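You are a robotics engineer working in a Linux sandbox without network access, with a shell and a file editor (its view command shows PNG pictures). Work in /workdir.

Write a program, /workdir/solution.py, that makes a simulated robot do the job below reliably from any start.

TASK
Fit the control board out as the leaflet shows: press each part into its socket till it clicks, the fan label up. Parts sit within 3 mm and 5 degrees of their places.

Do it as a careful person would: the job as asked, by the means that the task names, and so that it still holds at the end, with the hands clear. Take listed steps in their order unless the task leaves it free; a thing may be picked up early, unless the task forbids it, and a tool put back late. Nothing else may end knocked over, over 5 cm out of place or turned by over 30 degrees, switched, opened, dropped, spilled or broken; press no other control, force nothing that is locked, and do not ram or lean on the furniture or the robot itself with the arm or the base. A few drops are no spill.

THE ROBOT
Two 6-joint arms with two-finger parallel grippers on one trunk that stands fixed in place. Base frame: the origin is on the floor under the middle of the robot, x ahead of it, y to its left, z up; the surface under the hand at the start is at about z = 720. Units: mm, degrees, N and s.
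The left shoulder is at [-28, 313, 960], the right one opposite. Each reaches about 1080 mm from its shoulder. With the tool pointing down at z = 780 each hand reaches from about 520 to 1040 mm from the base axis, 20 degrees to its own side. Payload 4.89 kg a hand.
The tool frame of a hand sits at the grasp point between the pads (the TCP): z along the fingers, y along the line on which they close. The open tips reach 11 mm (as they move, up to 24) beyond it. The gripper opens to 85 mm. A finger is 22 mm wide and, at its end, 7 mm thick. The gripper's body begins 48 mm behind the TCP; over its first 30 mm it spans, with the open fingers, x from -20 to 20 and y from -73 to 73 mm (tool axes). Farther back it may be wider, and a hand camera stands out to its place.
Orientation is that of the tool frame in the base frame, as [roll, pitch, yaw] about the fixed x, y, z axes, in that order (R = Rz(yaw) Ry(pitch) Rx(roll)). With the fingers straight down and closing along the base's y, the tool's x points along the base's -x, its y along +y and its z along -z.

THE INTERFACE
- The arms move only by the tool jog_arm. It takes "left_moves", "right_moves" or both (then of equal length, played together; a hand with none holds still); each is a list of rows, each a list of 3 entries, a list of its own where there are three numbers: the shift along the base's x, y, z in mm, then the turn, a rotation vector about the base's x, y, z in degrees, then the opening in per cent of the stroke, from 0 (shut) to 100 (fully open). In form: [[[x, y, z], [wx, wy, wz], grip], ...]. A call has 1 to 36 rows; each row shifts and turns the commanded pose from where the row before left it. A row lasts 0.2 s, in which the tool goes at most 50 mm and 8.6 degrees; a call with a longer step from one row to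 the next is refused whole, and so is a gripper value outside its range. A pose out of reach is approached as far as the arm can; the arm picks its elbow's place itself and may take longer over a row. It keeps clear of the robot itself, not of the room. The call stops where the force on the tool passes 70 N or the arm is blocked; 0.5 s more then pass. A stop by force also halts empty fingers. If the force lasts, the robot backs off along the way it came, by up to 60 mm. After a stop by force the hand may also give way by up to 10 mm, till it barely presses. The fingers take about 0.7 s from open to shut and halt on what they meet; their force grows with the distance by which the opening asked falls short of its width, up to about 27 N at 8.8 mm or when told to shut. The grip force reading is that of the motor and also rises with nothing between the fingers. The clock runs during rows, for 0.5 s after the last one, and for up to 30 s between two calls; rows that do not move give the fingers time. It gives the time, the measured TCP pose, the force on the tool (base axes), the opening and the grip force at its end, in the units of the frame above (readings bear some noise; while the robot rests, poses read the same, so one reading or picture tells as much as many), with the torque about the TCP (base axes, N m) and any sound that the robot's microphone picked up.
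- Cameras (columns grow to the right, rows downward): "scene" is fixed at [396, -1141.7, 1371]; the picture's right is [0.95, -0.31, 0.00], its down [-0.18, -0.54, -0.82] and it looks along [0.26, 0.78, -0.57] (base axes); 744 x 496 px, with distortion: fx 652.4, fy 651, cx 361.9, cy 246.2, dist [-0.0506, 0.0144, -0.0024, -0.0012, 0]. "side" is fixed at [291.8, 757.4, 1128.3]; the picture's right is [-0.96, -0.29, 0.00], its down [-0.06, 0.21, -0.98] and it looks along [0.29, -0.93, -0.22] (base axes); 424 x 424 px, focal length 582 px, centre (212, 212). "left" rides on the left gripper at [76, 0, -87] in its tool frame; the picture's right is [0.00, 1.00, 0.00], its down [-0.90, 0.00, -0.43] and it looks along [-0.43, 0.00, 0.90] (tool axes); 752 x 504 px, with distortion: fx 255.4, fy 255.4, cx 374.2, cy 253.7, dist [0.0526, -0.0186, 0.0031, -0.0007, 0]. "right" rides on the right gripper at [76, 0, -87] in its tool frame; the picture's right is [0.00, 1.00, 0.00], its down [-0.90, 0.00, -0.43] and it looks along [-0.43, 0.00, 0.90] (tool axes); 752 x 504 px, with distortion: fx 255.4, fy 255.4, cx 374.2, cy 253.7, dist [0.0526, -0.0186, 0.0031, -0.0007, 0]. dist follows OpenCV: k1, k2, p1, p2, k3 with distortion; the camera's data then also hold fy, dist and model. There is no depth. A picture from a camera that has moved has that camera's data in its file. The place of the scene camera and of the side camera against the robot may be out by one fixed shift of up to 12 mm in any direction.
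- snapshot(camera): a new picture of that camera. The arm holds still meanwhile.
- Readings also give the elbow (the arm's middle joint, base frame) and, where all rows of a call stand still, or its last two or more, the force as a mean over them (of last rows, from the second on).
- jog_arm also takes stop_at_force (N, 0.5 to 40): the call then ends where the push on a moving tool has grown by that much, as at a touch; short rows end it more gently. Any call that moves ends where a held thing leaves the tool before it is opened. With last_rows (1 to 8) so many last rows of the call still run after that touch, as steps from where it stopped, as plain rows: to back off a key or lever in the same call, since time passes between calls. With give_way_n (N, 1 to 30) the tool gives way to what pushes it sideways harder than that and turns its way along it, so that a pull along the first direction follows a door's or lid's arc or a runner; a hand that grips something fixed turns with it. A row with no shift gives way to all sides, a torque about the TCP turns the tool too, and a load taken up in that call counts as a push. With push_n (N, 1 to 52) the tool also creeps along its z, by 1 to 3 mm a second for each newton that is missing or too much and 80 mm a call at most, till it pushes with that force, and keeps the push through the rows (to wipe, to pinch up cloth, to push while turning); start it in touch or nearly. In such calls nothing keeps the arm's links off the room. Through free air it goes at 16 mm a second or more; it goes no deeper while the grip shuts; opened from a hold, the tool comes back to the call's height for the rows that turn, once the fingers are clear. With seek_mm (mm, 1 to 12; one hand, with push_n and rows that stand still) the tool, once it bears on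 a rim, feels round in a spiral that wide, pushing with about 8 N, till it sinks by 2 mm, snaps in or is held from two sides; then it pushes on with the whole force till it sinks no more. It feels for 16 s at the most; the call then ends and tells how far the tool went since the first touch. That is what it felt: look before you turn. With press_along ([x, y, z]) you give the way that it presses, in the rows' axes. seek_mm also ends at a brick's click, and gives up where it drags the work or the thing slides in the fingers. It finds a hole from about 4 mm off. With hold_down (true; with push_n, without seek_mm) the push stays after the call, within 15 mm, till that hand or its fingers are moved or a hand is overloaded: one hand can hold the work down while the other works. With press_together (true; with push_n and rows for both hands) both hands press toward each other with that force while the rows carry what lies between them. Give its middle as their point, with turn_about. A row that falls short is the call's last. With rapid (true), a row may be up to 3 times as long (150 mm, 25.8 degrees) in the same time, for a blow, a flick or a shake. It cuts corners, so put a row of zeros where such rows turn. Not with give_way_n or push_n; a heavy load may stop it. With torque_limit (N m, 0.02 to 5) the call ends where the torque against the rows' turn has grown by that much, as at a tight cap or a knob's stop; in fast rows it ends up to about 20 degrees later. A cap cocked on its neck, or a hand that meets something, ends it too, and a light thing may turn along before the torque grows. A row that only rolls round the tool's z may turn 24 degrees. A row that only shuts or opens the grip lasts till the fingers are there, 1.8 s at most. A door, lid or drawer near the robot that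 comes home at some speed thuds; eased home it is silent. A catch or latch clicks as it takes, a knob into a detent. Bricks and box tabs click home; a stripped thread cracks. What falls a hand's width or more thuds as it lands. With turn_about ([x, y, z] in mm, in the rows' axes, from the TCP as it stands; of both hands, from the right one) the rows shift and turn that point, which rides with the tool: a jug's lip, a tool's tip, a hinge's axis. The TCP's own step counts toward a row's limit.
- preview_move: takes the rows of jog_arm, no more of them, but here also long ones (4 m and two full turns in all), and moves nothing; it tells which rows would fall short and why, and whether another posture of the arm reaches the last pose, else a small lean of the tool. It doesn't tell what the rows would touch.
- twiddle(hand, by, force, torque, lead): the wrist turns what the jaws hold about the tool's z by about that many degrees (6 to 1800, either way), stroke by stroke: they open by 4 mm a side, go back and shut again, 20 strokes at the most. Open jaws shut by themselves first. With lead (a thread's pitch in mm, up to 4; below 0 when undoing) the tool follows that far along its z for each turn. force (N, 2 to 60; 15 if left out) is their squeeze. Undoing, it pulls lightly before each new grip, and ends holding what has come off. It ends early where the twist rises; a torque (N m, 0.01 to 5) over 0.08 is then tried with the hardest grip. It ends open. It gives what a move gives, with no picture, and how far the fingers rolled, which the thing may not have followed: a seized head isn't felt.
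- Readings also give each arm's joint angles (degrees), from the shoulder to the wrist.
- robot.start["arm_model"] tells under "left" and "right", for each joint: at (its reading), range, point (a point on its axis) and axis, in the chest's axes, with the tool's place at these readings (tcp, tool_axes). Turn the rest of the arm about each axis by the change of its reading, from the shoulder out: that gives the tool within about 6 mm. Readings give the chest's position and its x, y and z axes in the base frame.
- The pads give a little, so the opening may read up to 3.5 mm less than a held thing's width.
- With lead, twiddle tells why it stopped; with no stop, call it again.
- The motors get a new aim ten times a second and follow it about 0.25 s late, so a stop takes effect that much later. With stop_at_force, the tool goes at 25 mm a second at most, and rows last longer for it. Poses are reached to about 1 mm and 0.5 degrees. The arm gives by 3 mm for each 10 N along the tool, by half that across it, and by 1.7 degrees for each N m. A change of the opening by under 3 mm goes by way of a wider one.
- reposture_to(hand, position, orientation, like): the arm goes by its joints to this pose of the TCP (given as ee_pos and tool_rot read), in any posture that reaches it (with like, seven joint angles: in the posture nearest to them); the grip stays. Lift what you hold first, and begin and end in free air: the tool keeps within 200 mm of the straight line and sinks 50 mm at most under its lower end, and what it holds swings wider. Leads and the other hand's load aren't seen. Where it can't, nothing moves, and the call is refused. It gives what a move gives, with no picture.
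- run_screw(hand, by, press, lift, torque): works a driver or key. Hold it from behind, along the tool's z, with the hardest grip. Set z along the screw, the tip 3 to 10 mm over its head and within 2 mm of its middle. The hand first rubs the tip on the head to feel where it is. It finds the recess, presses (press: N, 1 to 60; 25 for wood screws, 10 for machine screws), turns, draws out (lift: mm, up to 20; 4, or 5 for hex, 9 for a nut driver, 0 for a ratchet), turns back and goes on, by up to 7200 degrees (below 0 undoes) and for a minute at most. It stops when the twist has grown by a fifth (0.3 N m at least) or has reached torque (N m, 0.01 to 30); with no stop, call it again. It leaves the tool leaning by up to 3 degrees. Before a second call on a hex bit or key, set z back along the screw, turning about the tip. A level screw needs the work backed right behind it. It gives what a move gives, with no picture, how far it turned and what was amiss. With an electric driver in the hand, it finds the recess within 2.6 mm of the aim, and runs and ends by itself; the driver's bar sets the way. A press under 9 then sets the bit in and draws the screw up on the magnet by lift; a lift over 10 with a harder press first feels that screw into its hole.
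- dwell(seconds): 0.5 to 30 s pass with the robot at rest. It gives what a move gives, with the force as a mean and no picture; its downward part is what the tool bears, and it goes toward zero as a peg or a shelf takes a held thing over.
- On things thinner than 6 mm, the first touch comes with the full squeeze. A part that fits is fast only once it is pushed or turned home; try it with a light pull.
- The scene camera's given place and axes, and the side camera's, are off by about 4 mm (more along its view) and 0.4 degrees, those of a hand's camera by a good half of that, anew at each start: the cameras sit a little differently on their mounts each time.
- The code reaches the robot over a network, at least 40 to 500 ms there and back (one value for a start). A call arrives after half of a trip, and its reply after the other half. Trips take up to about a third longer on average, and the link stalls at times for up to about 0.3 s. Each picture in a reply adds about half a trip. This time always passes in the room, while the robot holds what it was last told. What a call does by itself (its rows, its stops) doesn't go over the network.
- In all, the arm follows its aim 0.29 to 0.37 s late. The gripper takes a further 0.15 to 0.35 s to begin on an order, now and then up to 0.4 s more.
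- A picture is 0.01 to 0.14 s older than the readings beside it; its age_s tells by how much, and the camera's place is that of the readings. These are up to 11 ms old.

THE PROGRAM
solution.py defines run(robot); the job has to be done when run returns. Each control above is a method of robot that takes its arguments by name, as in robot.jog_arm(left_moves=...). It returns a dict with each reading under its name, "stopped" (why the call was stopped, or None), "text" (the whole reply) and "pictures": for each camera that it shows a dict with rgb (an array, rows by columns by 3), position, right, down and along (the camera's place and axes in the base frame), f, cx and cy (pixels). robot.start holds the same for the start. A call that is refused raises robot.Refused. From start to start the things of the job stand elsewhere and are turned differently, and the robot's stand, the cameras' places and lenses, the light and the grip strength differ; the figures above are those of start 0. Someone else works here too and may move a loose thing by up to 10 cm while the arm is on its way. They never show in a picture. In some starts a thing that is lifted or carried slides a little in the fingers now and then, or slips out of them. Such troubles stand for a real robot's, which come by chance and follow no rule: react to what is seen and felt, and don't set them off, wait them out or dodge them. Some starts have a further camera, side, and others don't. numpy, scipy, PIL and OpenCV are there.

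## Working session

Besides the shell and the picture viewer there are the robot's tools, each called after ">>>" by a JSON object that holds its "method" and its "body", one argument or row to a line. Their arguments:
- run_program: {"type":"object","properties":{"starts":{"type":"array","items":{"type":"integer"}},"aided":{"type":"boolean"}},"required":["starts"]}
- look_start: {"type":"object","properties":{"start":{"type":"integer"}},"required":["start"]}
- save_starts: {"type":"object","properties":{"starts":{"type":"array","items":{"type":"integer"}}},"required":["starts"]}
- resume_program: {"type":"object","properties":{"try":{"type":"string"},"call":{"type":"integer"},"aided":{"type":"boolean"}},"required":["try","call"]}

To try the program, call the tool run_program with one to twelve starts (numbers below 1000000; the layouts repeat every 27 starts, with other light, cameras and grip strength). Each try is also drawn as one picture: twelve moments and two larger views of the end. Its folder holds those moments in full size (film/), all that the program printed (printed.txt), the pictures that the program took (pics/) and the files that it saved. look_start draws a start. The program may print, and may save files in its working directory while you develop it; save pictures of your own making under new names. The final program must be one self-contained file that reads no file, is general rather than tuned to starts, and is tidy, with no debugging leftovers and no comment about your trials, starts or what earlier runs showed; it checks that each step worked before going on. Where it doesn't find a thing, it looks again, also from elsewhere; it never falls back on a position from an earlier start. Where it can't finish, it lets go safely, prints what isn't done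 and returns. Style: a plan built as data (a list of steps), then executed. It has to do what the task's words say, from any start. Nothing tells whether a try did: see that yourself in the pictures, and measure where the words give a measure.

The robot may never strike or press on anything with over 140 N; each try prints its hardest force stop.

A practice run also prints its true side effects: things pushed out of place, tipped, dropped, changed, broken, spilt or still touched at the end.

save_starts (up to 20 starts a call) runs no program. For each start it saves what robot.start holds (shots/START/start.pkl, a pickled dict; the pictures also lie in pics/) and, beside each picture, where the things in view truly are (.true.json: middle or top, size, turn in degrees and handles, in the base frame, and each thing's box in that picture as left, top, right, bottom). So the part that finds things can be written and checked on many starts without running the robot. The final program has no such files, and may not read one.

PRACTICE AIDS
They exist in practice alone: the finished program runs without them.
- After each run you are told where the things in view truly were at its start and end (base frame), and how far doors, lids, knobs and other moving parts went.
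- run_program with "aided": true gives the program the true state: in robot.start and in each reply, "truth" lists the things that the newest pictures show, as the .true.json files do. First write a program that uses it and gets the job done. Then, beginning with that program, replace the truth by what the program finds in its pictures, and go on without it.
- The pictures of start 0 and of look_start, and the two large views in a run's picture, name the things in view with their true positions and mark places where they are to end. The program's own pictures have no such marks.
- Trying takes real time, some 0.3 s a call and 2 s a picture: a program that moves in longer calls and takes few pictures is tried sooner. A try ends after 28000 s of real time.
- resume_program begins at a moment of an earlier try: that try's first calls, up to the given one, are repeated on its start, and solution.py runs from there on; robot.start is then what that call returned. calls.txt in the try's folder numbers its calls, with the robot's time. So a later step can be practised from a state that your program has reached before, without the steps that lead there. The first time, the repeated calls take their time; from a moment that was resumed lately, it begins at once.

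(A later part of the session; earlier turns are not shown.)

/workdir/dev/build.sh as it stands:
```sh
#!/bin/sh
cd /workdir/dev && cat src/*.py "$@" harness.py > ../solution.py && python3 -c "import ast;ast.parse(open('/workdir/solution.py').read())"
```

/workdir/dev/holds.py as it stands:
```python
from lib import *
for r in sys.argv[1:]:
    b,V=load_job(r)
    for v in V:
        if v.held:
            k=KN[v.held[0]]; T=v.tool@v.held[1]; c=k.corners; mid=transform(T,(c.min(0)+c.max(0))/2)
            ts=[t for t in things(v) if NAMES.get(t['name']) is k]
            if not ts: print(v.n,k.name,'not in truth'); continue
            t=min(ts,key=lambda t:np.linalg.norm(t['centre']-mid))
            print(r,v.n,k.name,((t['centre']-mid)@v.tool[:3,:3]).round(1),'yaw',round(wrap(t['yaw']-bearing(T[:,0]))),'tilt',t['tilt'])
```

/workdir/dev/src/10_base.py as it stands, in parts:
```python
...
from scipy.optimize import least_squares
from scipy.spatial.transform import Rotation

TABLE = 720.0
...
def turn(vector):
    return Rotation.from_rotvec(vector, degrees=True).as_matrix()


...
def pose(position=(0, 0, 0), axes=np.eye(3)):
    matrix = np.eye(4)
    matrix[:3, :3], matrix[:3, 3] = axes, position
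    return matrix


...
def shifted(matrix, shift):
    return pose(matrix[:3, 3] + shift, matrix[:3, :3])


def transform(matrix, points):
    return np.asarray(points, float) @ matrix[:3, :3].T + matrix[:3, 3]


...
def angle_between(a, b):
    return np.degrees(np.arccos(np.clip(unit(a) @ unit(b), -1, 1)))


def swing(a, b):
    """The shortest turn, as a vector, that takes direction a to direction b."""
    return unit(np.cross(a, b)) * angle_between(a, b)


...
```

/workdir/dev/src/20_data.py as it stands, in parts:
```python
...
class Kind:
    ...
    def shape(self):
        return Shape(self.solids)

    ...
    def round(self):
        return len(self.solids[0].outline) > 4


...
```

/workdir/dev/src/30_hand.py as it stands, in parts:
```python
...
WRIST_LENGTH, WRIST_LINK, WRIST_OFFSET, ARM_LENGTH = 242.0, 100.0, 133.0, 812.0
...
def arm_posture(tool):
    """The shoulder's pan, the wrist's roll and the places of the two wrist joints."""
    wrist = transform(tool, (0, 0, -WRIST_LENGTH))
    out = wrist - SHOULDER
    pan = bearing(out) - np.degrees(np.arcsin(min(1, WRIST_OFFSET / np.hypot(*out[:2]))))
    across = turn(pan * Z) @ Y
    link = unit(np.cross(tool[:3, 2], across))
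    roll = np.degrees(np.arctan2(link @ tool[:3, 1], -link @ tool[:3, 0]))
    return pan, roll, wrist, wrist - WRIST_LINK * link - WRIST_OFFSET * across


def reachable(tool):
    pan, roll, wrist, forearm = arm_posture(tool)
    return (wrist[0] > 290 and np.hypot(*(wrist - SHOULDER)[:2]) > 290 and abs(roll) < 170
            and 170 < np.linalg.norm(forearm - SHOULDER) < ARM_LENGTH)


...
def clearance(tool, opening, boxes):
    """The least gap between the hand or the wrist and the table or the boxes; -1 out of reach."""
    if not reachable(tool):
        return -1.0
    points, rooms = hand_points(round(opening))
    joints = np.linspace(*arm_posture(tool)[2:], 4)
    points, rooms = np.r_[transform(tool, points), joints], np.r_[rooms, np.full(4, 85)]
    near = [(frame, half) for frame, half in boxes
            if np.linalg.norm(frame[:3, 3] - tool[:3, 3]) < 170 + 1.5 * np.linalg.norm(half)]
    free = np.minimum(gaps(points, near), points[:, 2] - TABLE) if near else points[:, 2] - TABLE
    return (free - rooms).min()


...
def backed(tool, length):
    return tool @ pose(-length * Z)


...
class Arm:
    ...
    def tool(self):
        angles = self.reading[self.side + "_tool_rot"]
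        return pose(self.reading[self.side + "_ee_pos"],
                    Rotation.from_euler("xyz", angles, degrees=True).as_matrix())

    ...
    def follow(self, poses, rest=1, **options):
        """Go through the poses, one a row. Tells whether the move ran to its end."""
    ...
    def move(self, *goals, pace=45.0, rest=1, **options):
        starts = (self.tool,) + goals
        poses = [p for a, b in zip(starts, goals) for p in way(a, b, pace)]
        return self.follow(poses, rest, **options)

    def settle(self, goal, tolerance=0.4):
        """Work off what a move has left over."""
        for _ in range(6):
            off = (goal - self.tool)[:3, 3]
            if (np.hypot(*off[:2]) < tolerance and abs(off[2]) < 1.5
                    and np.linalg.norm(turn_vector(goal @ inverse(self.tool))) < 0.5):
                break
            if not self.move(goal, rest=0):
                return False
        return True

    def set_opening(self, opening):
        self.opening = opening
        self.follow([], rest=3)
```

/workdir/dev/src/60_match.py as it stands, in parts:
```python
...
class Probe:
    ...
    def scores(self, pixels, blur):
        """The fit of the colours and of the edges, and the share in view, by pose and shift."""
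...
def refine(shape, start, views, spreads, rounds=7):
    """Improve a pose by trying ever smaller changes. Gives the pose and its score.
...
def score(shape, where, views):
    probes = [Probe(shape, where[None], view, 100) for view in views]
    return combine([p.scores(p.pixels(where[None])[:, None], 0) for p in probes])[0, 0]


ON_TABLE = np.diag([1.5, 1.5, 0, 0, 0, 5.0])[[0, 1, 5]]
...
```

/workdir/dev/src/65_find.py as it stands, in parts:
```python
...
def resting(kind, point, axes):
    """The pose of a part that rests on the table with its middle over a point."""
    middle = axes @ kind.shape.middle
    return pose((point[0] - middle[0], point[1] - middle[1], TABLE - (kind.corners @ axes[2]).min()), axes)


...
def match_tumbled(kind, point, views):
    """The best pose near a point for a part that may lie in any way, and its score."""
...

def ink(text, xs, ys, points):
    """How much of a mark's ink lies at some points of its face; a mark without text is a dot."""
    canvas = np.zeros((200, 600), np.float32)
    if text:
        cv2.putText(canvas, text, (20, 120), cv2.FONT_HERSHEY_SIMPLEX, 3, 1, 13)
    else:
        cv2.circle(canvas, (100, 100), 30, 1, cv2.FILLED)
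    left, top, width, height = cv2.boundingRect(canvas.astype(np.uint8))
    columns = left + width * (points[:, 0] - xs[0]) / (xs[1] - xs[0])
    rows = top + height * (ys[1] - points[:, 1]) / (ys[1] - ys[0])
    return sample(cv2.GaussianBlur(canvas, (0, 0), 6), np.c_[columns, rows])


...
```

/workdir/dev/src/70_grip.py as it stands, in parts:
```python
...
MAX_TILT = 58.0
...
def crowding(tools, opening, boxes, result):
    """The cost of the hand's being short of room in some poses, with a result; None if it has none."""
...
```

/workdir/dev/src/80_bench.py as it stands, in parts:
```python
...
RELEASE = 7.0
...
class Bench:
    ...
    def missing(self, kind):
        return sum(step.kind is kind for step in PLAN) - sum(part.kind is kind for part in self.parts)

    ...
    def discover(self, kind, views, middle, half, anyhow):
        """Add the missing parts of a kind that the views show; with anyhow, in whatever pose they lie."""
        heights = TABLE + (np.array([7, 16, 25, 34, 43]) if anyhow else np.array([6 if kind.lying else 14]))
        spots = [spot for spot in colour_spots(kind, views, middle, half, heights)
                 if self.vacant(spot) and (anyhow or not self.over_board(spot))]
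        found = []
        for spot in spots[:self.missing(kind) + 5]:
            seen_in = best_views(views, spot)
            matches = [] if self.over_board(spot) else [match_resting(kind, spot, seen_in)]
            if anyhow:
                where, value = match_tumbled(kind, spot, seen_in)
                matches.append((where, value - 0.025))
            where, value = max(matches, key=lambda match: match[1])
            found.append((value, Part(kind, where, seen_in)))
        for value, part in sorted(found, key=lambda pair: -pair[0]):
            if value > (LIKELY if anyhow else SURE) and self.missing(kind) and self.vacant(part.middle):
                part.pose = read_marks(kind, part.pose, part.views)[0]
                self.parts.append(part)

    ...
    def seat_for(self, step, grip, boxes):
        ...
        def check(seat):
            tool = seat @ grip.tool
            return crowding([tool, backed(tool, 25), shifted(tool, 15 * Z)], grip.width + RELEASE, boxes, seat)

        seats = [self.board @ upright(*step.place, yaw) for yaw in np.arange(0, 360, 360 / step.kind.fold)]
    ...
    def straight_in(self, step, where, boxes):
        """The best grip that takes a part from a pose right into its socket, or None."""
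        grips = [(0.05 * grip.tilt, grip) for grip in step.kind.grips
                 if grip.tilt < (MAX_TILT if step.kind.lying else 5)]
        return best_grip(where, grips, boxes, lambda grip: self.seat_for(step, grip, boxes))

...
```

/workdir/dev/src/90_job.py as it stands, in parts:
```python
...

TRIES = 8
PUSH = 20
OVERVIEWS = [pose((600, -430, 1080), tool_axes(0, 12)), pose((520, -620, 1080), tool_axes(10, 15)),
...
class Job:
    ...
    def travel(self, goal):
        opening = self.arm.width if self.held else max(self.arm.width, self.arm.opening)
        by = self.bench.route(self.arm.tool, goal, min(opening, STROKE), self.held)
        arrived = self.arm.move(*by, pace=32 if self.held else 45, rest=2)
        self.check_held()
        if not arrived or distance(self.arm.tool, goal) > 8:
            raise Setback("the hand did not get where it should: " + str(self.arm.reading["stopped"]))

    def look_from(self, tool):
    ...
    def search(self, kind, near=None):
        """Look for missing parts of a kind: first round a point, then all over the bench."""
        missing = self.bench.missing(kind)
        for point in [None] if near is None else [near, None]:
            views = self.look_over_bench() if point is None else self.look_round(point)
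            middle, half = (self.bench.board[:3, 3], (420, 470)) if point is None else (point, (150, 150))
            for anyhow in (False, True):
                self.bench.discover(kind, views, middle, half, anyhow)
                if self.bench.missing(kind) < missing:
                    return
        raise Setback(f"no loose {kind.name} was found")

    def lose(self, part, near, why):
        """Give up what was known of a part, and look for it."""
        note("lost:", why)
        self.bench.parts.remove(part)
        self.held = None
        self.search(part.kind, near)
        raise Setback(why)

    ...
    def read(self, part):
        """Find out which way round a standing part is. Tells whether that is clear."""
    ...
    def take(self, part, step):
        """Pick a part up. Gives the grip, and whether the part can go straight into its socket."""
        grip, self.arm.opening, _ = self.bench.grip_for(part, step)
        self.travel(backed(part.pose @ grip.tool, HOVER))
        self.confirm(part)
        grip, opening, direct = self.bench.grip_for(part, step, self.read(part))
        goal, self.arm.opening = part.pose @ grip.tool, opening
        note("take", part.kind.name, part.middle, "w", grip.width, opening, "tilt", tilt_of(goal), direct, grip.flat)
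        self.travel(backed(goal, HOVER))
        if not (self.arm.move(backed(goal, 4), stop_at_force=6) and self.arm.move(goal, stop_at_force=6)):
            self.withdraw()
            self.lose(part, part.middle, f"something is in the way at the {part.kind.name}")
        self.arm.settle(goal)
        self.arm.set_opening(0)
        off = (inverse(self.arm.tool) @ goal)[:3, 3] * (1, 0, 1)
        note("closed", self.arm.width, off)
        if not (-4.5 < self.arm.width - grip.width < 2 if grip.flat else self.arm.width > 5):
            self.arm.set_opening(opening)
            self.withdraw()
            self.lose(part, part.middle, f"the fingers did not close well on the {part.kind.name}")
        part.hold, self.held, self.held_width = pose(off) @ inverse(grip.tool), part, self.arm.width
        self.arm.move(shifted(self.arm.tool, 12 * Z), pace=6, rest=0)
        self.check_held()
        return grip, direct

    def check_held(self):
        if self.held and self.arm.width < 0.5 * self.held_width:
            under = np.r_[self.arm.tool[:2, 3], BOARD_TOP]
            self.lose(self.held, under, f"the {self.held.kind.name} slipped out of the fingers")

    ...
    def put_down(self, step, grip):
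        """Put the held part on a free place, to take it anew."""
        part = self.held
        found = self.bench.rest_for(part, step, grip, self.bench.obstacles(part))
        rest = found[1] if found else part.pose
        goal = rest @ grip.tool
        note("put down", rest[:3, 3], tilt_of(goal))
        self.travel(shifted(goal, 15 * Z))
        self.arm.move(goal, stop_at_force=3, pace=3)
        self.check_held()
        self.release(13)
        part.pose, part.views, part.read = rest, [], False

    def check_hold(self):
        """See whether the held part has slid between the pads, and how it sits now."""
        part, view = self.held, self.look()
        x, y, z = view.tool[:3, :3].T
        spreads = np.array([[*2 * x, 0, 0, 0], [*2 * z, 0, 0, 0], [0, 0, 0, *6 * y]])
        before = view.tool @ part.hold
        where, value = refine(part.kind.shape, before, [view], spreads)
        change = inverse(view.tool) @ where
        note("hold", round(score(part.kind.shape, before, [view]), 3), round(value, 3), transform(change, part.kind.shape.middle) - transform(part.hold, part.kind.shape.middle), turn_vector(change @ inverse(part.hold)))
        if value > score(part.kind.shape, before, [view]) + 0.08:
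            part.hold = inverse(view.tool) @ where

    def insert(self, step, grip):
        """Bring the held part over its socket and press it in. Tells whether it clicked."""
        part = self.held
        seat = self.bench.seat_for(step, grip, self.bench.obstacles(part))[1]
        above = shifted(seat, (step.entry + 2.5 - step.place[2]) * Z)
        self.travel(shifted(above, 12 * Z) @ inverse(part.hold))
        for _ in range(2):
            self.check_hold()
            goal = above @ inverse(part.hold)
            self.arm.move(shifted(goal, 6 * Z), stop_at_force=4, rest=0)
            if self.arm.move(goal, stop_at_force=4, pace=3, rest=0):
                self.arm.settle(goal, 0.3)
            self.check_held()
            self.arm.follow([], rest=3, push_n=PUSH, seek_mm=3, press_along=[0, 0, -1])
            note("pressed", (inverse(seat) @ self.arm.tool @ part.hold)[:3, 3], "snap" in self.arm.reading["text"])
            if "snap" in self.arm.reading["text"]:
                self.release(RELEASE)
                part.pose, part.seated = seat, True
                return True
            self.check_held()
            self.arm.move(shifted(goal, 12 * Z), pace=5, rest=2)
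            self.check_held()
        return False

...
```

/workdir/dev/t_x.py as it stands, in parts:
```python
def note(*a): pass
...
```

```bash
cd /workdir/dev; python3 - <<'EOF'
s=open('src/30_hand.py').read()
i=s.index("    def settle"); j=s.index("    def set_opening")
s=s[:i]+'''    def settle(self, goal):
        """Work off what a move has left over sideways."""
        for _ in range(3):
            off = (goal - self.tool)[:3, 3] * (1, 1, 0)
            if np.linalg.norm(off) > 0.8:
                self.follow([shifted(self.tool, 0.6 * off)], rest=0)

'''+s[j:]
s=s.replace("""    joints = np.linspace(*arm_posture(tool)[2:], 4)
    points, rooms = np.r_[transform(tool, points), joints], np.r_[rooms, np.full(4, 85)]
""","""    joints = arm_posture(tool)[2]
    points, rooms = np.r_[transform(tool, points), joints], np.r_[rooms, np.full(len(joints), 80)]
""")
s=s.replace('''    """The shoulder's pan, the wrist's roll and the places of the two wrist joints."""''','''    """The shoulder's pan, the wrist's roll and points along the wrist, from the hand to the forearm."""''')
s=s.replace("    return pan, roll, wrist, wrist - WRIST_LINK * link - WRIST_OFFSET * across\n",
"""    shares = np.array([(0, 0), (0.5, 0), (1, 0), (1, 0.5), (1, 1)])
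    return pan, roll, wrist - shares @ [WRIST_LINK * link, WRIST_OFFSET * across]
""")
s=s.replace("    pan, roll, wrist, forearm = arm_posture(tool)\n","    _, roll, (wrist, *_, forearm) = arm_posture(tool)\n")
open('src/30_hand.py','w').write(s)

s=open('src/80_bench.py').read()
s=s.replace("""            return crowding([tool, backed(tool, 25), shifted(tool, 15 * Z)], grip.width + RELEASE, boxes, seat)
""","""            sagged = pose(tool[:3, 3], turn(0.25 * swing(-Z, tool[:3, 2])) @ tool[:3, :3])
            tools = [tool, shifted(sagged, 5 * Z), backed(tool, 25), shifted(tool, 15 * Z)]
            return crowding(tools, grip.width + RELEASE, boxes, seat)
""")
s=s.replace("""        grips = [(0.05 * grip.tilt, grip) for grip in step.kind.grips
                 if grip.tilt < (MAX_TILT if step.kind.lying else 5)]""","""        grips = [(0.1 * grip.tilt, grip) for grip in step.kind.grips if grip.tilt < (46 if step.kind.lying else 5)]""")
s=s.replace("""                where, value = match_tumbled(kind, spot, seen_in)
                matches.append((where, value - 0.025))
""","""                where, value = match_tumbled(kind, spot, seen_in)
                matches += [(where, value - 0.025), *match_settled(kind, where, seen_in)]
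""")
open('src/80_bench.py','w').write(s)

s=open('src/10_base.py').read()
s=s.replace("from scipy.spatial.transform","from scipy.spatial import ConvexHull\nfrom scipy.spatial.transform")
open('src/10_base.py','w').write(s)
s=open('src/65_find.py').read()
s=s.replace("def ink(",'''def match_settled(kind, where, views):
    """For a pose close to lying on the table, the nearest poses that do, with their scores."""
    if abs(transform(where, kind.corners)[:, 2].min() - TABLE) > 4:
        return []
    downs = np.unique(ConvexHull(kind.corners).equations[:, :3].round(3), axis=0) @ where[:3, :3].T
    middle = transform(where, kind.shape.middle)
    starts = [resting(kind, middle, turn(swing(down, -Z)) @ where[:3, :3])
              for down in downs[np.argsort(downs[:, 2])[:3]] if angle_between(down, -Z) < 20]
    return [refine(kind.shape, start, views, ON_TABLE) for start in starts]


def ink(''')
open('src/65_find.py','w').write(s)

s=open('src/90_job.py').read()
s=s.replace("TRIES = 8\n","TRIES = 20\nLIGHT_SQUEEZE = 3.5\n")
s=s.replace("""        self.arm.settle(goal)
        self.arm.set_opening(0)
""","""        self.arm.set_opening(0)
""")
s=s.replace("""        self.arm.move(shifted(self.arm.tool, 12 * Z), pace=6, rest=0)
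        self.check_held()
""","""        self.arm.set_opening(self.held_width - LIGHT_SQUEEZE)
        self.arm.move(shifted(self.arm.tool, 12 * Z), pace=6, rest=0)
        self.check_held()
""")
s=s.replace("""        if self.held and self.arm.width < 0.5 * self.held_width:""",
"""        if self.held and (self.arm.width < self.held_width - 2.2 or "left the tool" in self.arm.reading["text"]):""")
s=s.replace("""            if self.arm.move(goal, stop_at_force=4, pace=3, rest=0):
                self.arm.settle(goal, 0.3)
            self.check_held()
""","""            if self.arm.move(goal, stop_at_force=4, pace=3, rest=0):
                self.arm.settle(goal)
            self.check_held()
            self.arm.set_opening(0)
""")
s=s.replace("""            self.check_held()
            self.arm.move(shifted(goal, 12 * Z), pace=5, rest=2)
""","""            self.check_held()
            self.arm.opening = self.held_width - LIGHT_SQUEEZE
            self.arm.move(shifted(goal, 12 * Z), pace=5, rest=2)
""")
s=s.replace("[view]) + 0.08:","[view]) + 0.22:")
s=s.replace("""        part.pose, part.views, part.read = rest, [], False
""","""        part.pose, part.views, part.read = rest, [], False
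        if not part.standing and not (part.kind.lying and grip.flat):
            self.lose(part, part.middle, f"the {part.kind.name} could not be stood up")
""")
s=s.replace('''                if self.bench.missing(kind) < missing:
                    return
''','''                if self.bench.missing(kind) < missing:
                    part = self.bench.parts[-1]
                    note("found", kind.name, anyhow, part.middle, "z", part.pose[:3, 2], "x", part.pose[:3, 0], score(kind.shape, part.pose, part.views))
                    return
''')
open('src/90_job.py','w').write(s)
EOF
./build.sh; (timeout 550 python3 e6.py 0 1 2 3 4 5 6 7 8 9 10 11 12 13 > /tmp/a.txt &  timeout 550 python3 e6.py 14 15 16 17 18 19 20 21 22 23 24 25 26 > /tmp/b.txt; wait); cat /tmp/a.txt /tmp/b.txt | grep -v "^\["
```

```text
0 7 MCU:w20+13t0z12.0 J1:w20+13t0z11.2 J2:w20+13t0z11.2 J3:w20+13t0z11.2 K1:w19+13t0z10.8 K2:w19+13t0z13.2 M1:w16+13t0z10.2 M2:w16+13t0z11.4 M3:w16+13t0z11.4 F1:w28+13t53z15.8 F2:w28+13t45z15.3 LCD:w24+13t0z12.0 RF:w16+13t0z12.0 BZ:w22+13t0z8.0 the shaft:w19+13t0z3.9 the posts:w50+13t0z1.0
1 11 J1>t30+13c5.1PINCH w23 F1>t0+13c2.6 F1:w28+13t53 F2:w28+13t45
2 7 F1:w28+13t45 F2:w28+13t53
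3 9 F1>t1+13c3.9 F1:w28+13t53 F2>t8+13c3.4 F2:w28+13t45
4 7 F1:w28+13t53 F2:w28+13t45
5 7 F1>t0+13c2.6 F1:w28+13t53 F2:w28+13t45
6 10 K2>t15+13c1.7 F1:w28+13t45 F2>t0+13c2.6 F2:w28+13t45
7 10 F1:w28+13t45 F2>t8+13c4.4 F2:w28+13t45
8 7 K2>t15+13c2.7 F1:w28+13t53 F2:w28+13t53
9 9 F1:w28+13t53 F2>t0+13c2.6 F2:w28+13t45
10 6 F1>t0+13c2.6 F1:w28+13t53 F2:w28+13t45
11 6 F1>t0+13c2.6 F1:w28+13t53 F2:w28+13t45
12 12 F1>t45+13c8.1PINCH w34 F1:w28+13t56 F2>t15+13c5.9PINCH w21 F2:w28+13t45
13 6 F1>t0+13c3.4 F1:w28+13t53 F2:w28+13t45
14 10 K1>t15+13c1.7 F1>t0+13c2.6 F1:w28+13t53 F2>t8+13c3.7 F2:w28+13t45 LCD>t15+13c3.1
15 8 F1:w28+13t53 F2:w28+13t45
16 6 F1:w28+13t53 F2:w28+13t45
17 7 F1:w28+13t53 F2:w28+13t45
18 7 F1>t0+13c2.6 F1:w28+13t53 F2>t0+13c2.6 F2:w28+13t53
19 7 F1:w28+13t53 F2:w28+13t45
20 6 F1>t15+13c5.8PINCH w21 F1:w28+13t53 F2:w28+13t45
21 7 J1:w13+13t0 F1:w28+13t45 F2>t0+13c2.6 F2:w28+13t45
22 9 F1>t0+13c2.6 F1:w28+13t45 F2>t0+13c2.6 F2:w28+13t45
23 6 F1>t0+13c2.6 F1:w28+13t53 F2:w28+13t53
24 6 F1>t0+13c2.9 F1:w28+13t53 F2:w28+13t45
25 13 F1>t0+13c3.4 F1:w28+13t53 F2>t0+13c2.6 F2:w28+13t45
26 6 F1:w28+13t53 F2:w28+13t45
```

>>> {"method": "run_program", "body": {
  "starts": [1,3,12,14],
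  "aided": true
}}

```text
start 1: the program ran to its end; ended at 1354 s after 548 calls; force stops 0; side effects: none; picture: runs/017_start1/film.png
truly, at the start (base frame, mm): controller module middle [507.0, -332.0, 729.0], turned 140.0 degrees; motor driver middle [961.0, -89.0, 731.0], turned 80.0 degrees; motor driver middle [777.0, -60.0, 731.0], turned 156.0 degrees; motor driver middle [519.0, -88.0, 731.0], turned 60.0 degrees; relay middle [689.0, -147.0, 732.0], turned 94.0 degrees; relay middle [608.0, -104.0, 732.0], turned -139.0 degrees; terminal plug middle [701.0, -507.0, 731.0], turned -120.0 degrees; terminal plug middle [634.0, -603.0, 731.0], turned -83.0 degrees; terminal plug middle [833.0, -342.0, 731.0], turned -112.0 degrees; fuse middle [842.0, -269.0, 724.0], turned -91.0 degrees; fuse middle [504.0, -155.0, 724.0], turned -40.0 degrees; display module middle [718.0, -45.0, 729.0], turned -68.0 degrees; radio module middle [516.0, -257.0, 729.0], turned -35.0 degrees; buzzer middle [697.0, -592.0, 730.0], turned -179.0 degrees; push-on knob middle [852.0, -442.0, 728.0], turned 32.0 degrees; cooling fan middle [900.0, -646.0, 727.0], turned -8.0 degrees
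truly, at the end (base frame, mm): controller module middle [737.0, -261.0, 743.0], turned -90.0 degrees; motor driver middle [961.0, -89.0, 731.0], turned 80.0 degrees; motor driver middle [739.0, -376.0, 745.0], turned -90.0 degrees; motor driver middle [739.0, -336.0, 745.0], turned -90.0 degrees; relay middle [789.0, -284.0, 746.0], turned -90.0 degrees; relay middle [789.0, -241.0, 746.0], turned -90.0 degrees; terminal plug middle [787.0, -376.0, 744.0], turned 90.0 degrees; terminal plug middle [787.0, -336.0, 744.0], turned -90.0 degrees; terminal plug middle [787.0, -416.0, 744.0], turned 90.0 degrees; fuse middle [683.0, -436.0, 747.0], turned -90.0 degrees; fuse middle [683.0, -390.0, 747.0], turned 90.0 degrees; display module middle [685.0, -252.0, 743.0], turned -90.0 degrees; radio module middle [683.0, -344.0, 742.0], turned -90.0 degrees; buzzer middle [741.0, -450.0, 744.0], turned 88.0 degrees; push-on knob middle [683.0, -302.0, 748.0], turned 30.0 degrees; cooling fan middle [739.0, -376.0, 769.0], turned 0.0 degrees
Not done: the motor driver is not on J3: no loose motor driver was found.
real 879 cpu 166 | setback no loose motor driver was found; setback no loose motor driver was found; setback no loose motor driver was found; setback no loose motor driver was found; setback no loose motor driver was found; setback no loose motor driver was found; setback no loose motor driver was found; setback no loose motor driver was found; setback no loose motor driver was found; setback no loose motor driver was found; setback no loose motor driver was found; setback no loose motor driver was found; setback no loose motor driver was found; setback no loose motor driver was found; setback no loose motor dri

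start 3: the program ran to its end; ended at 1919 s after 785 calls; force stops 0; side effects: none; picture: runs/017_start3/film.png
truly, at the start (base frame, mm): controller module middle [497.0, -348.0, 729.0], turned 78.0 degrees; motor driver middle [743.0, -72.0, 731.0], turned -86.0 degrees; motor driver middle [586.0, -378.0, 731.0], turned 104.0 degrees; motor driver middle [648.0, -165.0, 731.0], turned 20.0 degrees; relay middle [496.0, -130.0, 732.0], turned 1.0 degrees; relay middle [715.0, -156.0, 732.0], turned 139.0 degrees; terminal plug middle [730.0, -573.0, 731.0], turned 24.0 degrees; terminal plug middle [778.0, -504.0, 731.0], turned -164.0 degrees; terminal plug middle [706.0, -523.0, 731.0], turned -64.0 degrees; fuse middle [830.0, -205.0, 727.0], turned -1.0 degrees; fuse middle [840.0, -430.0, 724.0], turned 134.0 degrees; display module middle [676.0, -89.0, 729.0], turned 48.0 degrees; radio module middle [582.0, -621.0, 729.0], turned -61.0 degrees; buzzer middle [831.0, -590.0, 730.0], turned 171.0 degrees; push-on knob middle [626.0, -570.0, 728.0], turned 38.0 degrees; cooling fan middle [598.0, -493.0, 727.0], turned 33.0 degrees
truly, at the end (base frame, mm): controller module middle [604.0, -215.0, 729.0], turned -179.0 degrees; motor driver middle [739.0, -376.0, 745.0], turned -90.0 degrees; motor driver middle [739.0, -336.0, 745.0], turned -90.0 degrees; motor driver middle [739.0, -416.0, 745.0], turned -90.0 degrees; relay middle [789.0, -284.0, 746.0], turned -90.0 degrees; relay middle [789.0, -241.0, 746.0], turned -90.0 degrees; terminal plug middle [787.0, -375.0, 744.0], turned -90.0 degrees; terminal plug middle [787.0, -416.0, 744.0], turned 90.0 degrees; terminal plug middle [787.0, -336.0, 744.0], turned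 -89.0 degrees; fuse middle [683.0, -436.0, 747.0], turned -90.0 degrees; fuse middle [683.0, -389.0, 747.0], turned 90.0 degrees; display module middle [685.0, -252.0, 743.0], turned -90.0 degrees; radio module middle [683.0, -344.0, 742.0], turned -90.0 degrees; buzzer middle [741.0, -450.0, 744.0], turned 90.0 degrees; push-on knob middle [683.0, -302.0, 748.0], turned 70.0 degrees; cooling fan middle [739.0, -376.0, 769.0], turned 90.0 degrees
Not done: the controller is not on MCU: the controller could not be stood up.
real 1178 cpu 115 | lost: the controller slipped out of the fingers; setback the controller slipped out of the fingers; lost: the controller slipped out of the fingers; setback the controller slipped out of the fingers; lost: the controller could not be stood up; setback the controller could not be stood up; lost: the controller could not be stood up; setback the controller could not be stood up; lost: the controller could not be stood up; setback the controller could not be stood up; lost: the controller could not be stood up; setback the controller could not be stood up; lost: the controller could not be stood

start 12: the program ran to its end; ended at 1864 s after 687 calls; force stops 0; side effects: none; picture: runs/017_start12/film.png
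truly, at the start (base frame, mm): controller module middle [594.0, -402.0, 729.0], turned 92.0 degrees; motor driver middle [576.0, -268.0, 731.0], turned 151.0 degrees; motor driver middle [491.0, -269.0, 731.0], turned -46.0 degrees; motor driver middle [734.0, -179.0, 731.0], turned -9.0 degrees; relay middle [515.0, -353.0, 732.0], turned 38.0 degrees; relay middle [743.0, -76.0, 732.0], turned -104.0 degrees; terminal plug middle [627.0, -605.0, 731.0], turned -126.0 degrees; terminal plug middle [527.0, -614.0, 731.0], turned 27.0 degrees; terminal plug middle [693.0, -584.0, 731.0], turned 115.0 degrees; fuse middle [639.0, -478.0, 726.0], turned -146.0 degrees; fuse middle [911.0, -135.0, 724.0], turned 104.0 degrees; display module middle [611.0, -175.0, 729.0], turned -166.0 degrees; radio module middle [782.0, -118.0, 729.0], turned 97.0 degrees; buzzer middle [455.0, -391.0, 730.0], turned 44.0 degrees; push-on knob middle [556.0, -461.0, 728.0], turned 127.0 degrees; cooling fan middle [607.0, -690.0, 727.0], turned 155.0 degrees
truly, at the end (base frame, mm): controller module middle [737.0, -311.0, 743.0], turned -90.0 degrees; motor driver middle [570.0, -266.0, 730.0], turned 91.0 degrees; motor driver middle [739.0, -386.0, 745.0], turned -90.0 degrees; motor driver middle [739.0, -426.0, 745.0], turned -89.0 degrees; relay middle [789.0, -292.0, 746.0], turned -90.0 degrees; relay middle [789.0, -334.0, 746.0], turned -90.0 degrees; terminal plug middle [787.0, -426.0, 744.0], turned 90.0 degrees; terminal plug middle [787.0, -386.0, 744.0], turned 91.0 degrees; terminal plug middle [787.0, -466.0, 744.0], turned 90.0 degrees; fuse middle [683.0, -440.0, 747.0], turned 90.0 degrees; fuse middle [683.0, -486.0, 747.0], turned 90.0 degrees; display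 module middle [570.0, -358.0, 729.0], turned -88.0 degrees; radio module middle [683.0, -394.0, 742.0], turned -90.0 degrees; buzzer middle [455.0, -391.0, 730.0], turned 44.0 degrees; push-on knob middle [683.0, -352.0, 748.0], turned 151.0 degrees; cooling fan middle [739.0, -426.0, 769.0], turned 180.0 degrees
Not done: the motor driver is not on J3: the motor driver is not where it was.
Not done: the display is not on LCD: no way to take the display where it lies.
Not done: the buzzer is not on BZ: no way to take the buzzer where it lies.
real 1224 cpu 272 | lost: the motor driver slipped out of the fingers; setback the motor driver slipped out of the fingers; lost: the motor driver could not be stood up; setback the motor driver could not be stood up; lost: the fingers did not close well on the motor driver; setback the fingers did not close well on the motor driver; lost: the motor driver could not be stood up; setback the motor driver could not be stood up; lost: the motor driver is not where it was; setback the motor driver is not where it was; lost: the motor driver could not be stood up; setback the motor driver could not be stood up; lost:

start 14: the program ran to its end; ended at 754 s after 354 calls; force stops 0; side effects: none; picture: runs/017_start14/film.png
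truly, at the start (base frame, mm): controller module middle [886.0, -152.0, 729.0], turned -144.0 degrees; motor driver middle [758.0, -316.0, 731.0], turned 34.0 degrees; motor driver middle [892.0, -88.0, 731.0], turned -27.0 degrees; motor driver middle [756.0, -64.0, 731.0], turned -56.0 degrees; relay middle [991.0, -347.0, 732.0], turned 5.0 degrees; relay middle [766.0, -267.0, 732.0], turned -156.0 degrees; terminal plug middle [645.0, -421.0, 731.0], turned -65.0 degrees; terminal plug middle [755.0, -472.0, 731.0], turned 158.0 degrees; terminal plug middle [932.0, -704.0, 731.0], turned 63.0 degrees; fuse middle [813.0, -223.0, 724.0], turned 91.0 degrees; fuse middle [991.0, -279.0, 724.0], turned -115.0 degrees; display module middle [983.0, -558.0, 729.0], turned 139.0 degrees; radio module middle [630.0, -470.0, 729.0], turned 82.0 degrees; buzzer middle [685.0, -299.0, 730.0], turned 107.0 degrees; push-on knob middle [714.0, -561.0, 728.0], turned -26.0 degrees; cooling fan middle [859.0, -643.0, 727.0], turned 38.0 degrees
truly, at the end (base frame, mm): controller module middle [887.0, -311.0, 743.0], turned -90.0 degrees; motor driver middle [889.0, -466.0, 745.0], turned -90.0 degrees; motor driver middle [889.0, -386.0, 745.0], turned -90.0 degrees; motor driver middle [889.0, -426.0, 745.0], turned -89.0 degrees; relay middle [939.0, -333.0, 746.0], turned -90.0 degrees; relay middle [940.0, -291.0, 747.0], turned -90.0 degrees; terminal plug middle [937.0, -466.0, 744.0], turned -90.0 degrees; terminal plug middle [937.0, -425.0, 744.0], turned 90.0 degrees; terminal plug middle [937.0, -386.0, 744.0], turned 90.0 degrees; fuse middle [833.0, -440.0, 747.0], turned 90.0 degrees; fuse middle [833.0, -486.0, 747.0], turned 90.0 degrees; display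 module middle [835.0, -302.0, 743.0], turned -90.0 degrees; radio module middle [833.0, -394.0, 742.0], turned -90.0 degrees; buzzer middle [891.0, -500.0, 744.0], turned 91.0 degrees; push-on knob middle [833.0, -352.0, 748.0], turned -1.0 degrees; cooling fan middle [889.0, -426.0, 769.0], turned 90.0 degrees
real 461 cpu 45 | lost: the fuse slipped out of the fingers; setback the fuse slipped out of the fingers
```

```bash
cd /workdir/runs; cat > ../dev/notes.sh <<'EOF'
#!/bin/sh
# notes.sh run from to : the notes of a step
awk -v a="== $2" -v b="== $3" 'index($0,a){f=1} f&&index($0,b)&&!index($0,a){exit} f' /workdir/runs/$1/trace.txt | grep -E "^    #|stopped|leant|reach" | sed 's/; the commanded pose.*//; s/stopped in row [0-9]* (right hand): //' | grep -v "setback\|it sank and bears" | cut -c1-${W:-170}
EOF
chmod +x ../dev/notes.sh; ../dev/notes.sh 017_start3 MCU J1 | head -48; cd ../dev; python3 holds.py 017_start1 017_start3 017_start12 017_start14 | awk '{gsub(/\[|\]/," "); print}' | python3 -c "
import sys,re
for l in sys.stdin:
    n=re.findall(r'-?\d+\.\d*',l)
    if len(n)<3 or max(abs(float(x)) for x in n)>1.9 or int(l.split()[-1])>2: print(l.strip())"
```

```text
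    # == MCU
    # confirm 0.56 1.20
    # marks inf
    # take controller [ 497.03 -345.46  733.6 ] w 20.00 33.00 tilt 0.00 True True
    # closed 20.10 [0.25 0.   0.29]
    # hold 0.41 0.47 [-2.19 -0.    3.06] [0.   1.71 0.  ]
    # pressed [-2.46 -3.47  0.4 ] False
    # hold 0.40 0.47 [-2.3  -0.    3.05] [-0.    2.13  0.  ]
    # pressed [-0.39 -4.54 -1.7 ] False
    # put down [ 570.74 -214.35  720.  ] 0.00
    # confirm 0.56 1.90
    # marks inf
    # take controller [ 569.65 -213.03  733.6 ] w 20.00 33.00 tilt 0.00 True True
    # closed 20.00 [0.45 0.   0.09]
    # hold 0.41 0.46 [-2.76  0.    3.02] [0.   2.57 0.  ]
    # pressed [1.05 3.84 0.6 ] False
    # hold 0.41 0.45 [-2.22 -0.    2.14] [0.   4.38 0.  ]
    # pressed [0.98 3.92 0.6 ] False
    # put down [ 570.74 -214.35  720.  ] 0.00
    # confirm 0.56 2.70
    # marks inf
    # take controller [ 571.02 -211.66  733.6 ] w 20.00 33.00 tilt 0.00 True True
    # closed 19.90 [ 0.08 -0.    0.09]
    # hold 0.43 0.46 [-1.68  0.    1.34] [0.   2.48 0.  ]
    # pressed [-3.46 -4.62 -1.7 ] False
    # hold 0.43 0.45 [-1.17  0.    0.82] [0.   2.26 0.  ]
    # pressed [1.78 3.95 0.  ] False
    # put down [ 570.74 -214.35  720.  ] 0.00
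    # confirm 0.56 1.20
    # marks inf
    # take controller [ 572.16 -214.32  733.6 ] w 20.00 33.00 tilt 0.00 True True
    # closed 20.00 [ 1.04  0.   -0.31]
    # hold 0.42 0.47 [-2.26 -0.    1.98] [-0.    3.02  0.  ]
    # pressed [0.31 0.21 5.77] False
    # hold 0.43 0.47 [-2.36 -0.    2.26] [0.   2.95 0.  ]
    # pressed [ 0.25 -8.06  3.69] False
    # put down [ 570.74 -214.35  720.  ] 0.00
127 t=305.4 [572.4, -213.4, 757.9] [179.8, 0.0, 179.6] F[-0.5, 0.1, 0.5] w20.0 {'stop_at_force': 3} the force on the tool changed by as much as was asked
    # confirm 0.57 1.70
    # marks inf
    # take controller [ 571.37 -212.69  733.6 ] w 20.00 33.00 tilt 0.00 True True
    # closed 20.30 [ 0.33 -0.   -0.42]
    # hold 0.42 0.48 [-2.44 -0.    2.79] [-0.    2.85  0.  ]
    # pressed [ 6.72 -5.67  6.22] False
    # hold 0.44 0.47 [-1.29 -0.    1.23] [0.   4.25 0.  ]
    # pressed [-0.84  4.97 -1.49] False
    # put down [ 570.74 -214.35  720.  ] 0.00
    # confirm 0.57 0.90
017_start3 31 controller  3.4 0.8 0.1  yaw -179 tilt 0
017_start3 39 controller  3.1 0.7 0.5  yaw -180 tilt 0
017_start3 59 controller  2.6 0.8 0.6  yaw -180 tilt 0
017_start3 67 controller  3.2 0.3 0.5  yaw 180 tilt 0
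017_start3 86 controller   2.4  0.5 -0.2  yaw 180 tilt 0
017_start3 93 controller  3.1 0.4 0.1  yaw -180 tilt 0
017_start3 112 controller  2.4 0.7 0.5  yaw -180 tilt 1
017_start3 119 controller  2.4 0.2 0.2  yaw -180 tilt 0
017_start3 139 controller   3.1  0.7 -0.3  yaw 180 tilt 1
017_start3 145 controller   3.5  0.6 -0.3  yaw 179 tilt 1
017_start3 165 controller   3.2  0.9 -0.3  yaw -180 tilt 1
017_start3 172 controller   3.8  0.1 -0.5  yaw 180 tilt 0
017_start3 191 controller   2.1  0.5 -0.2  yaw 180 tilt 1
017_start3 199 controller  2.7 1.  0.2  yaw -180 tilt 0
017_start3 218 controller   3.   0.8 -0.7  yaw 180 tilt 1
017_start3 224 controller  3.3 0.  0.3  yaw 180 tilt 1
017_start3 529 relay   3.   0.1 -3.6  yaw 0 tilt 4
017_start12 672 fan  -0.2  0.2  6.2  yaw 0 tilt 0
017_start12 678 fan  -2.7 -0.1  2.5  yaw -1 tilt 1
017_start14 96 relay  0.  0.1 7.2  yaw 0 tilt 11
```

```bash
cd /workdir/dev; ./notes.sh 017_start12 J3 K1 | head -75; ./notes.sh 017_start12 LCD RF | head -20;  ./notes.sh 017_start12 BZ "the shaft" | head
```

```text
    # == J3
    # confirm 0.49 1.20
    # lean 0.56 0.54 1.72
    # take motor driver [ 600.91 -370.12  728.52] w 20.08 33.08 tilt 3.54 False True
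    # closed 20.60 [ 0.26 -0.   -0.24]
    # put down [ 555.3  -265.43  731.  ] 15.00
    # lost: the motor driver could not be stood up
    # found motor driver True [ 715.62 -415.37  764.71] z [-0.7  -0.05 -0.72] x [-0.71  0.18  0.68] 0.65
    # confirm 0.49 4.20
    # lean 0.50 0.51 1.78
    # take motor driver [ 719.89 -415.78  764.71] w 22.00 35.00 tilt 9.67 False True
    # closed 4.90 [-0.21 -0.    0.47]
    # lost: the fingers did not close well on the motor driver
    # found motor driver True [ 575.   -266.21  728.52] z [ 0.95 -0.02 -0.32] x [ 0.02  1.   -0.  ] 0.70
    # confirm 0.50 1.10
    # lean 0.66 0.60 1.76
    # take motor driver [ 574.36 -265.86  727.37] w 20.00 33.00 tilt 5.24 False True
    # closed 19.70 [-0.07  0.   -1.48]
    # put down [ 555.3  -265.43  731.  ] 15.00
    # lost: the motor driver could not be stood up
    # found motor driver True [ 717.26 -415.51  765.08] z [-0.6  -0.09 -0.8 ] x [ 0.8  -0.15 -0.58] 0.62
    # confirm 0.39 1.70
    # lost: the motor driver is not where it was
    # found motor driver True [ 574.45 -265.96  728.52] z [ 0.95  0.   -0.32] x [-0.  1. -0.] 0.71
    # confirm 0.49 1.10
    # lean 0.65 0.60 0.49
    # take motor driver [ 573.98 -265.59  727.57] w 20.00 33.00 tilt 3.84 False True
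    # closed 20.20 [-0.02 -0.   -0.06]
    # put down [ 555.3  -265.43  731.  ] 15.00
    # lost: the motor driver could not be stood up
    # found motor driver True [ 710.99 -415.06  769.23] z [-0.7  -0.03 -0.71] x [-0.71  0.17  0.69] 0.65
    # confirm 0.45 0.50
    # lost: the motor driver is not where it was
    # found motor driver True [ 575.86 -265.31  728.52] z [ 0.95 -0.   -0.32] x [ 0.  1. -0.] 0.69
    # confirm 0.49 0.70
    # lean 0.64 0.61 1.18
    # take motor driver [ 575.38 -264.87  728.52] w 20.00 33.00 tilt 3.54 False True
    # closed 20.00 [0.88 0.   0.6 ]
    # put down [ 555.3  -265.43  731.  ] 15.00
    # lost: the motor driver could not be stood up
    # found motor driver True [ 713.21 -414.86  767.92] z [-0.67 -0.07 -0.74] x [-0.74  0.16  0.65] 0.67
    # confirm 0.35 3.40
    # lost: the motor driver is not where it was
    # found motor driver True [ 572.87 -265.18  728.52] z [ 0.95 -0.01 -0.32] x [ 0.01  1.   -0.  ] 0.67
    # confirm 0.47 1.30
    # lost: the motor driver is not where it was
    # found motor driver True [ 722.25 -388.51  756.9 ] z [-0.02  0.98 -0.18] x [-0.73  0.11  0.68] 0.65
    # confirm 0.40 5.70
    # lost: the motor driver is not where it was
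    # found motor driver True [ 572.91 -265.16  728.52] z [ 0.95  0.   -0.32] x [-0.  1. -0.] 0.68
    # confirm 0.51 0.90
    # lean 0.66 0.64 3.09
    # take motor driver [ 572.48 -264.76  728.52] w 20.00 33.00 tilt 3.54 False True
    # closed 19.90 [-0.67 -0.   -0.2 ]
    # put down [ 555.3  -265.43  731.  ] 15.00
    # lost: the motor driver could not be stood up
    # found motor driver True [ 719.62 -416.49  760.74] z [-0.69 -0.05 -0.72] x [-0.72  0.2   0.67] 0.66
    # confirm 0.40 4.50
    # lost: the motor driver is not where it was
    # found motor driver True [ 576.09 -263.64  728.52] z [ 0.94  0.08 -0.32] x [-0.09  1.   -0.  ] 0.68
    # confirm 0.51 1.30
    # lean 0.64 0.59 1.37
    # take motor driver [ 575.46 -263.25  727.36] w 20.00 33.00 tilt 4.34 False True
    # closed 20.00 [-0.1  -0.    0.19]
    # put down [ 555.3  -265.43  731.  ] 15.00
    # lost: the motor driver could not be stood up
    # found motor driver True [ 718.15 -387.66  761.5 ] z [-0.04  0.98 -0.2 ] x [-0.7   0.12  0.7 ] 0.64
    # confirm 0.22 2.70
    # lost: the motor driver is not where it was
    # found motor driver True [ 576.08 -268.15  727.82] z [ 0.9  -0.07 -0.42] x [0.08 1.   0.  ] 0.69
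    # confirm 0.47 1.00
    # lost: the motor driver is not where it was
    # found motor driver True [ 720.05 -388.85  759.93] z [-0.68 -0.18 -0.71] x [-0.73  0.1   0.67] 0.62
    # confirm 0.23 2.70
    # lost: the motor driver is not where it was
    # == LCD
    # confirm 0.73 0.30
    # marks 2.42
    # take display [ 611.04 -175.48  733.6 ] w 42.00 55.00 tilt 0.00 True True
    # closed 41.80 [ 0.02  0.   -0.35]
540 t=1444.0 [685.0, -301.2, 819.8] [179.9, 0.4, 179.9] F[0.0, -0.4, 0.1] w38.2  the held thing left the tool
    # lost: the display slipped out of the fingers
    # found display True [ 575.77 -227.71  728.52] z [-0.03 -0.34 -0.94] x [ 0.86  0.48 -0.2 ] 0.58
    # confirm 0.54 4.20
    # lean 0.68 0.52 12.17
    # take display [ 573.47 -223.44  724.86] w 45.29 58.29 tilt 0.00 False False
    # closed 44.90 [-0.78 -0.   -0.05]
    # put down [ 570.06 -357.02  740.37] 0.00
    # lost: the display could not be stood up
    # found display True [1148.74 -215.45  720.31] z [ 0.48 -0.13  0.87] x [ 0.59 -0.69 -0.43] 0.53
    # == BZ
    # found buzzer True [1090.57 -697.23  762.69] z [-0.59  0.05 -0.8 ] x [-0.53 -0.78  0.34] 0.65
    # confirm 0.04 2.70
    # lost: the buzzer is not where it was
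    # found buzzer True [1081.37  -93.54  766.27] z [-0.55 -0.05 -0.83] x [-0.46 -0.81  0.35] 0.65
    # confirm 0.04 2.70
    # lost: the buzzer is not where it was
    # found buzzer True [1135.91 -230.45  727.4 ] z [-0.59  0.07 -0.8 ] x [-0.65  0.55  0.52] 0.59
```

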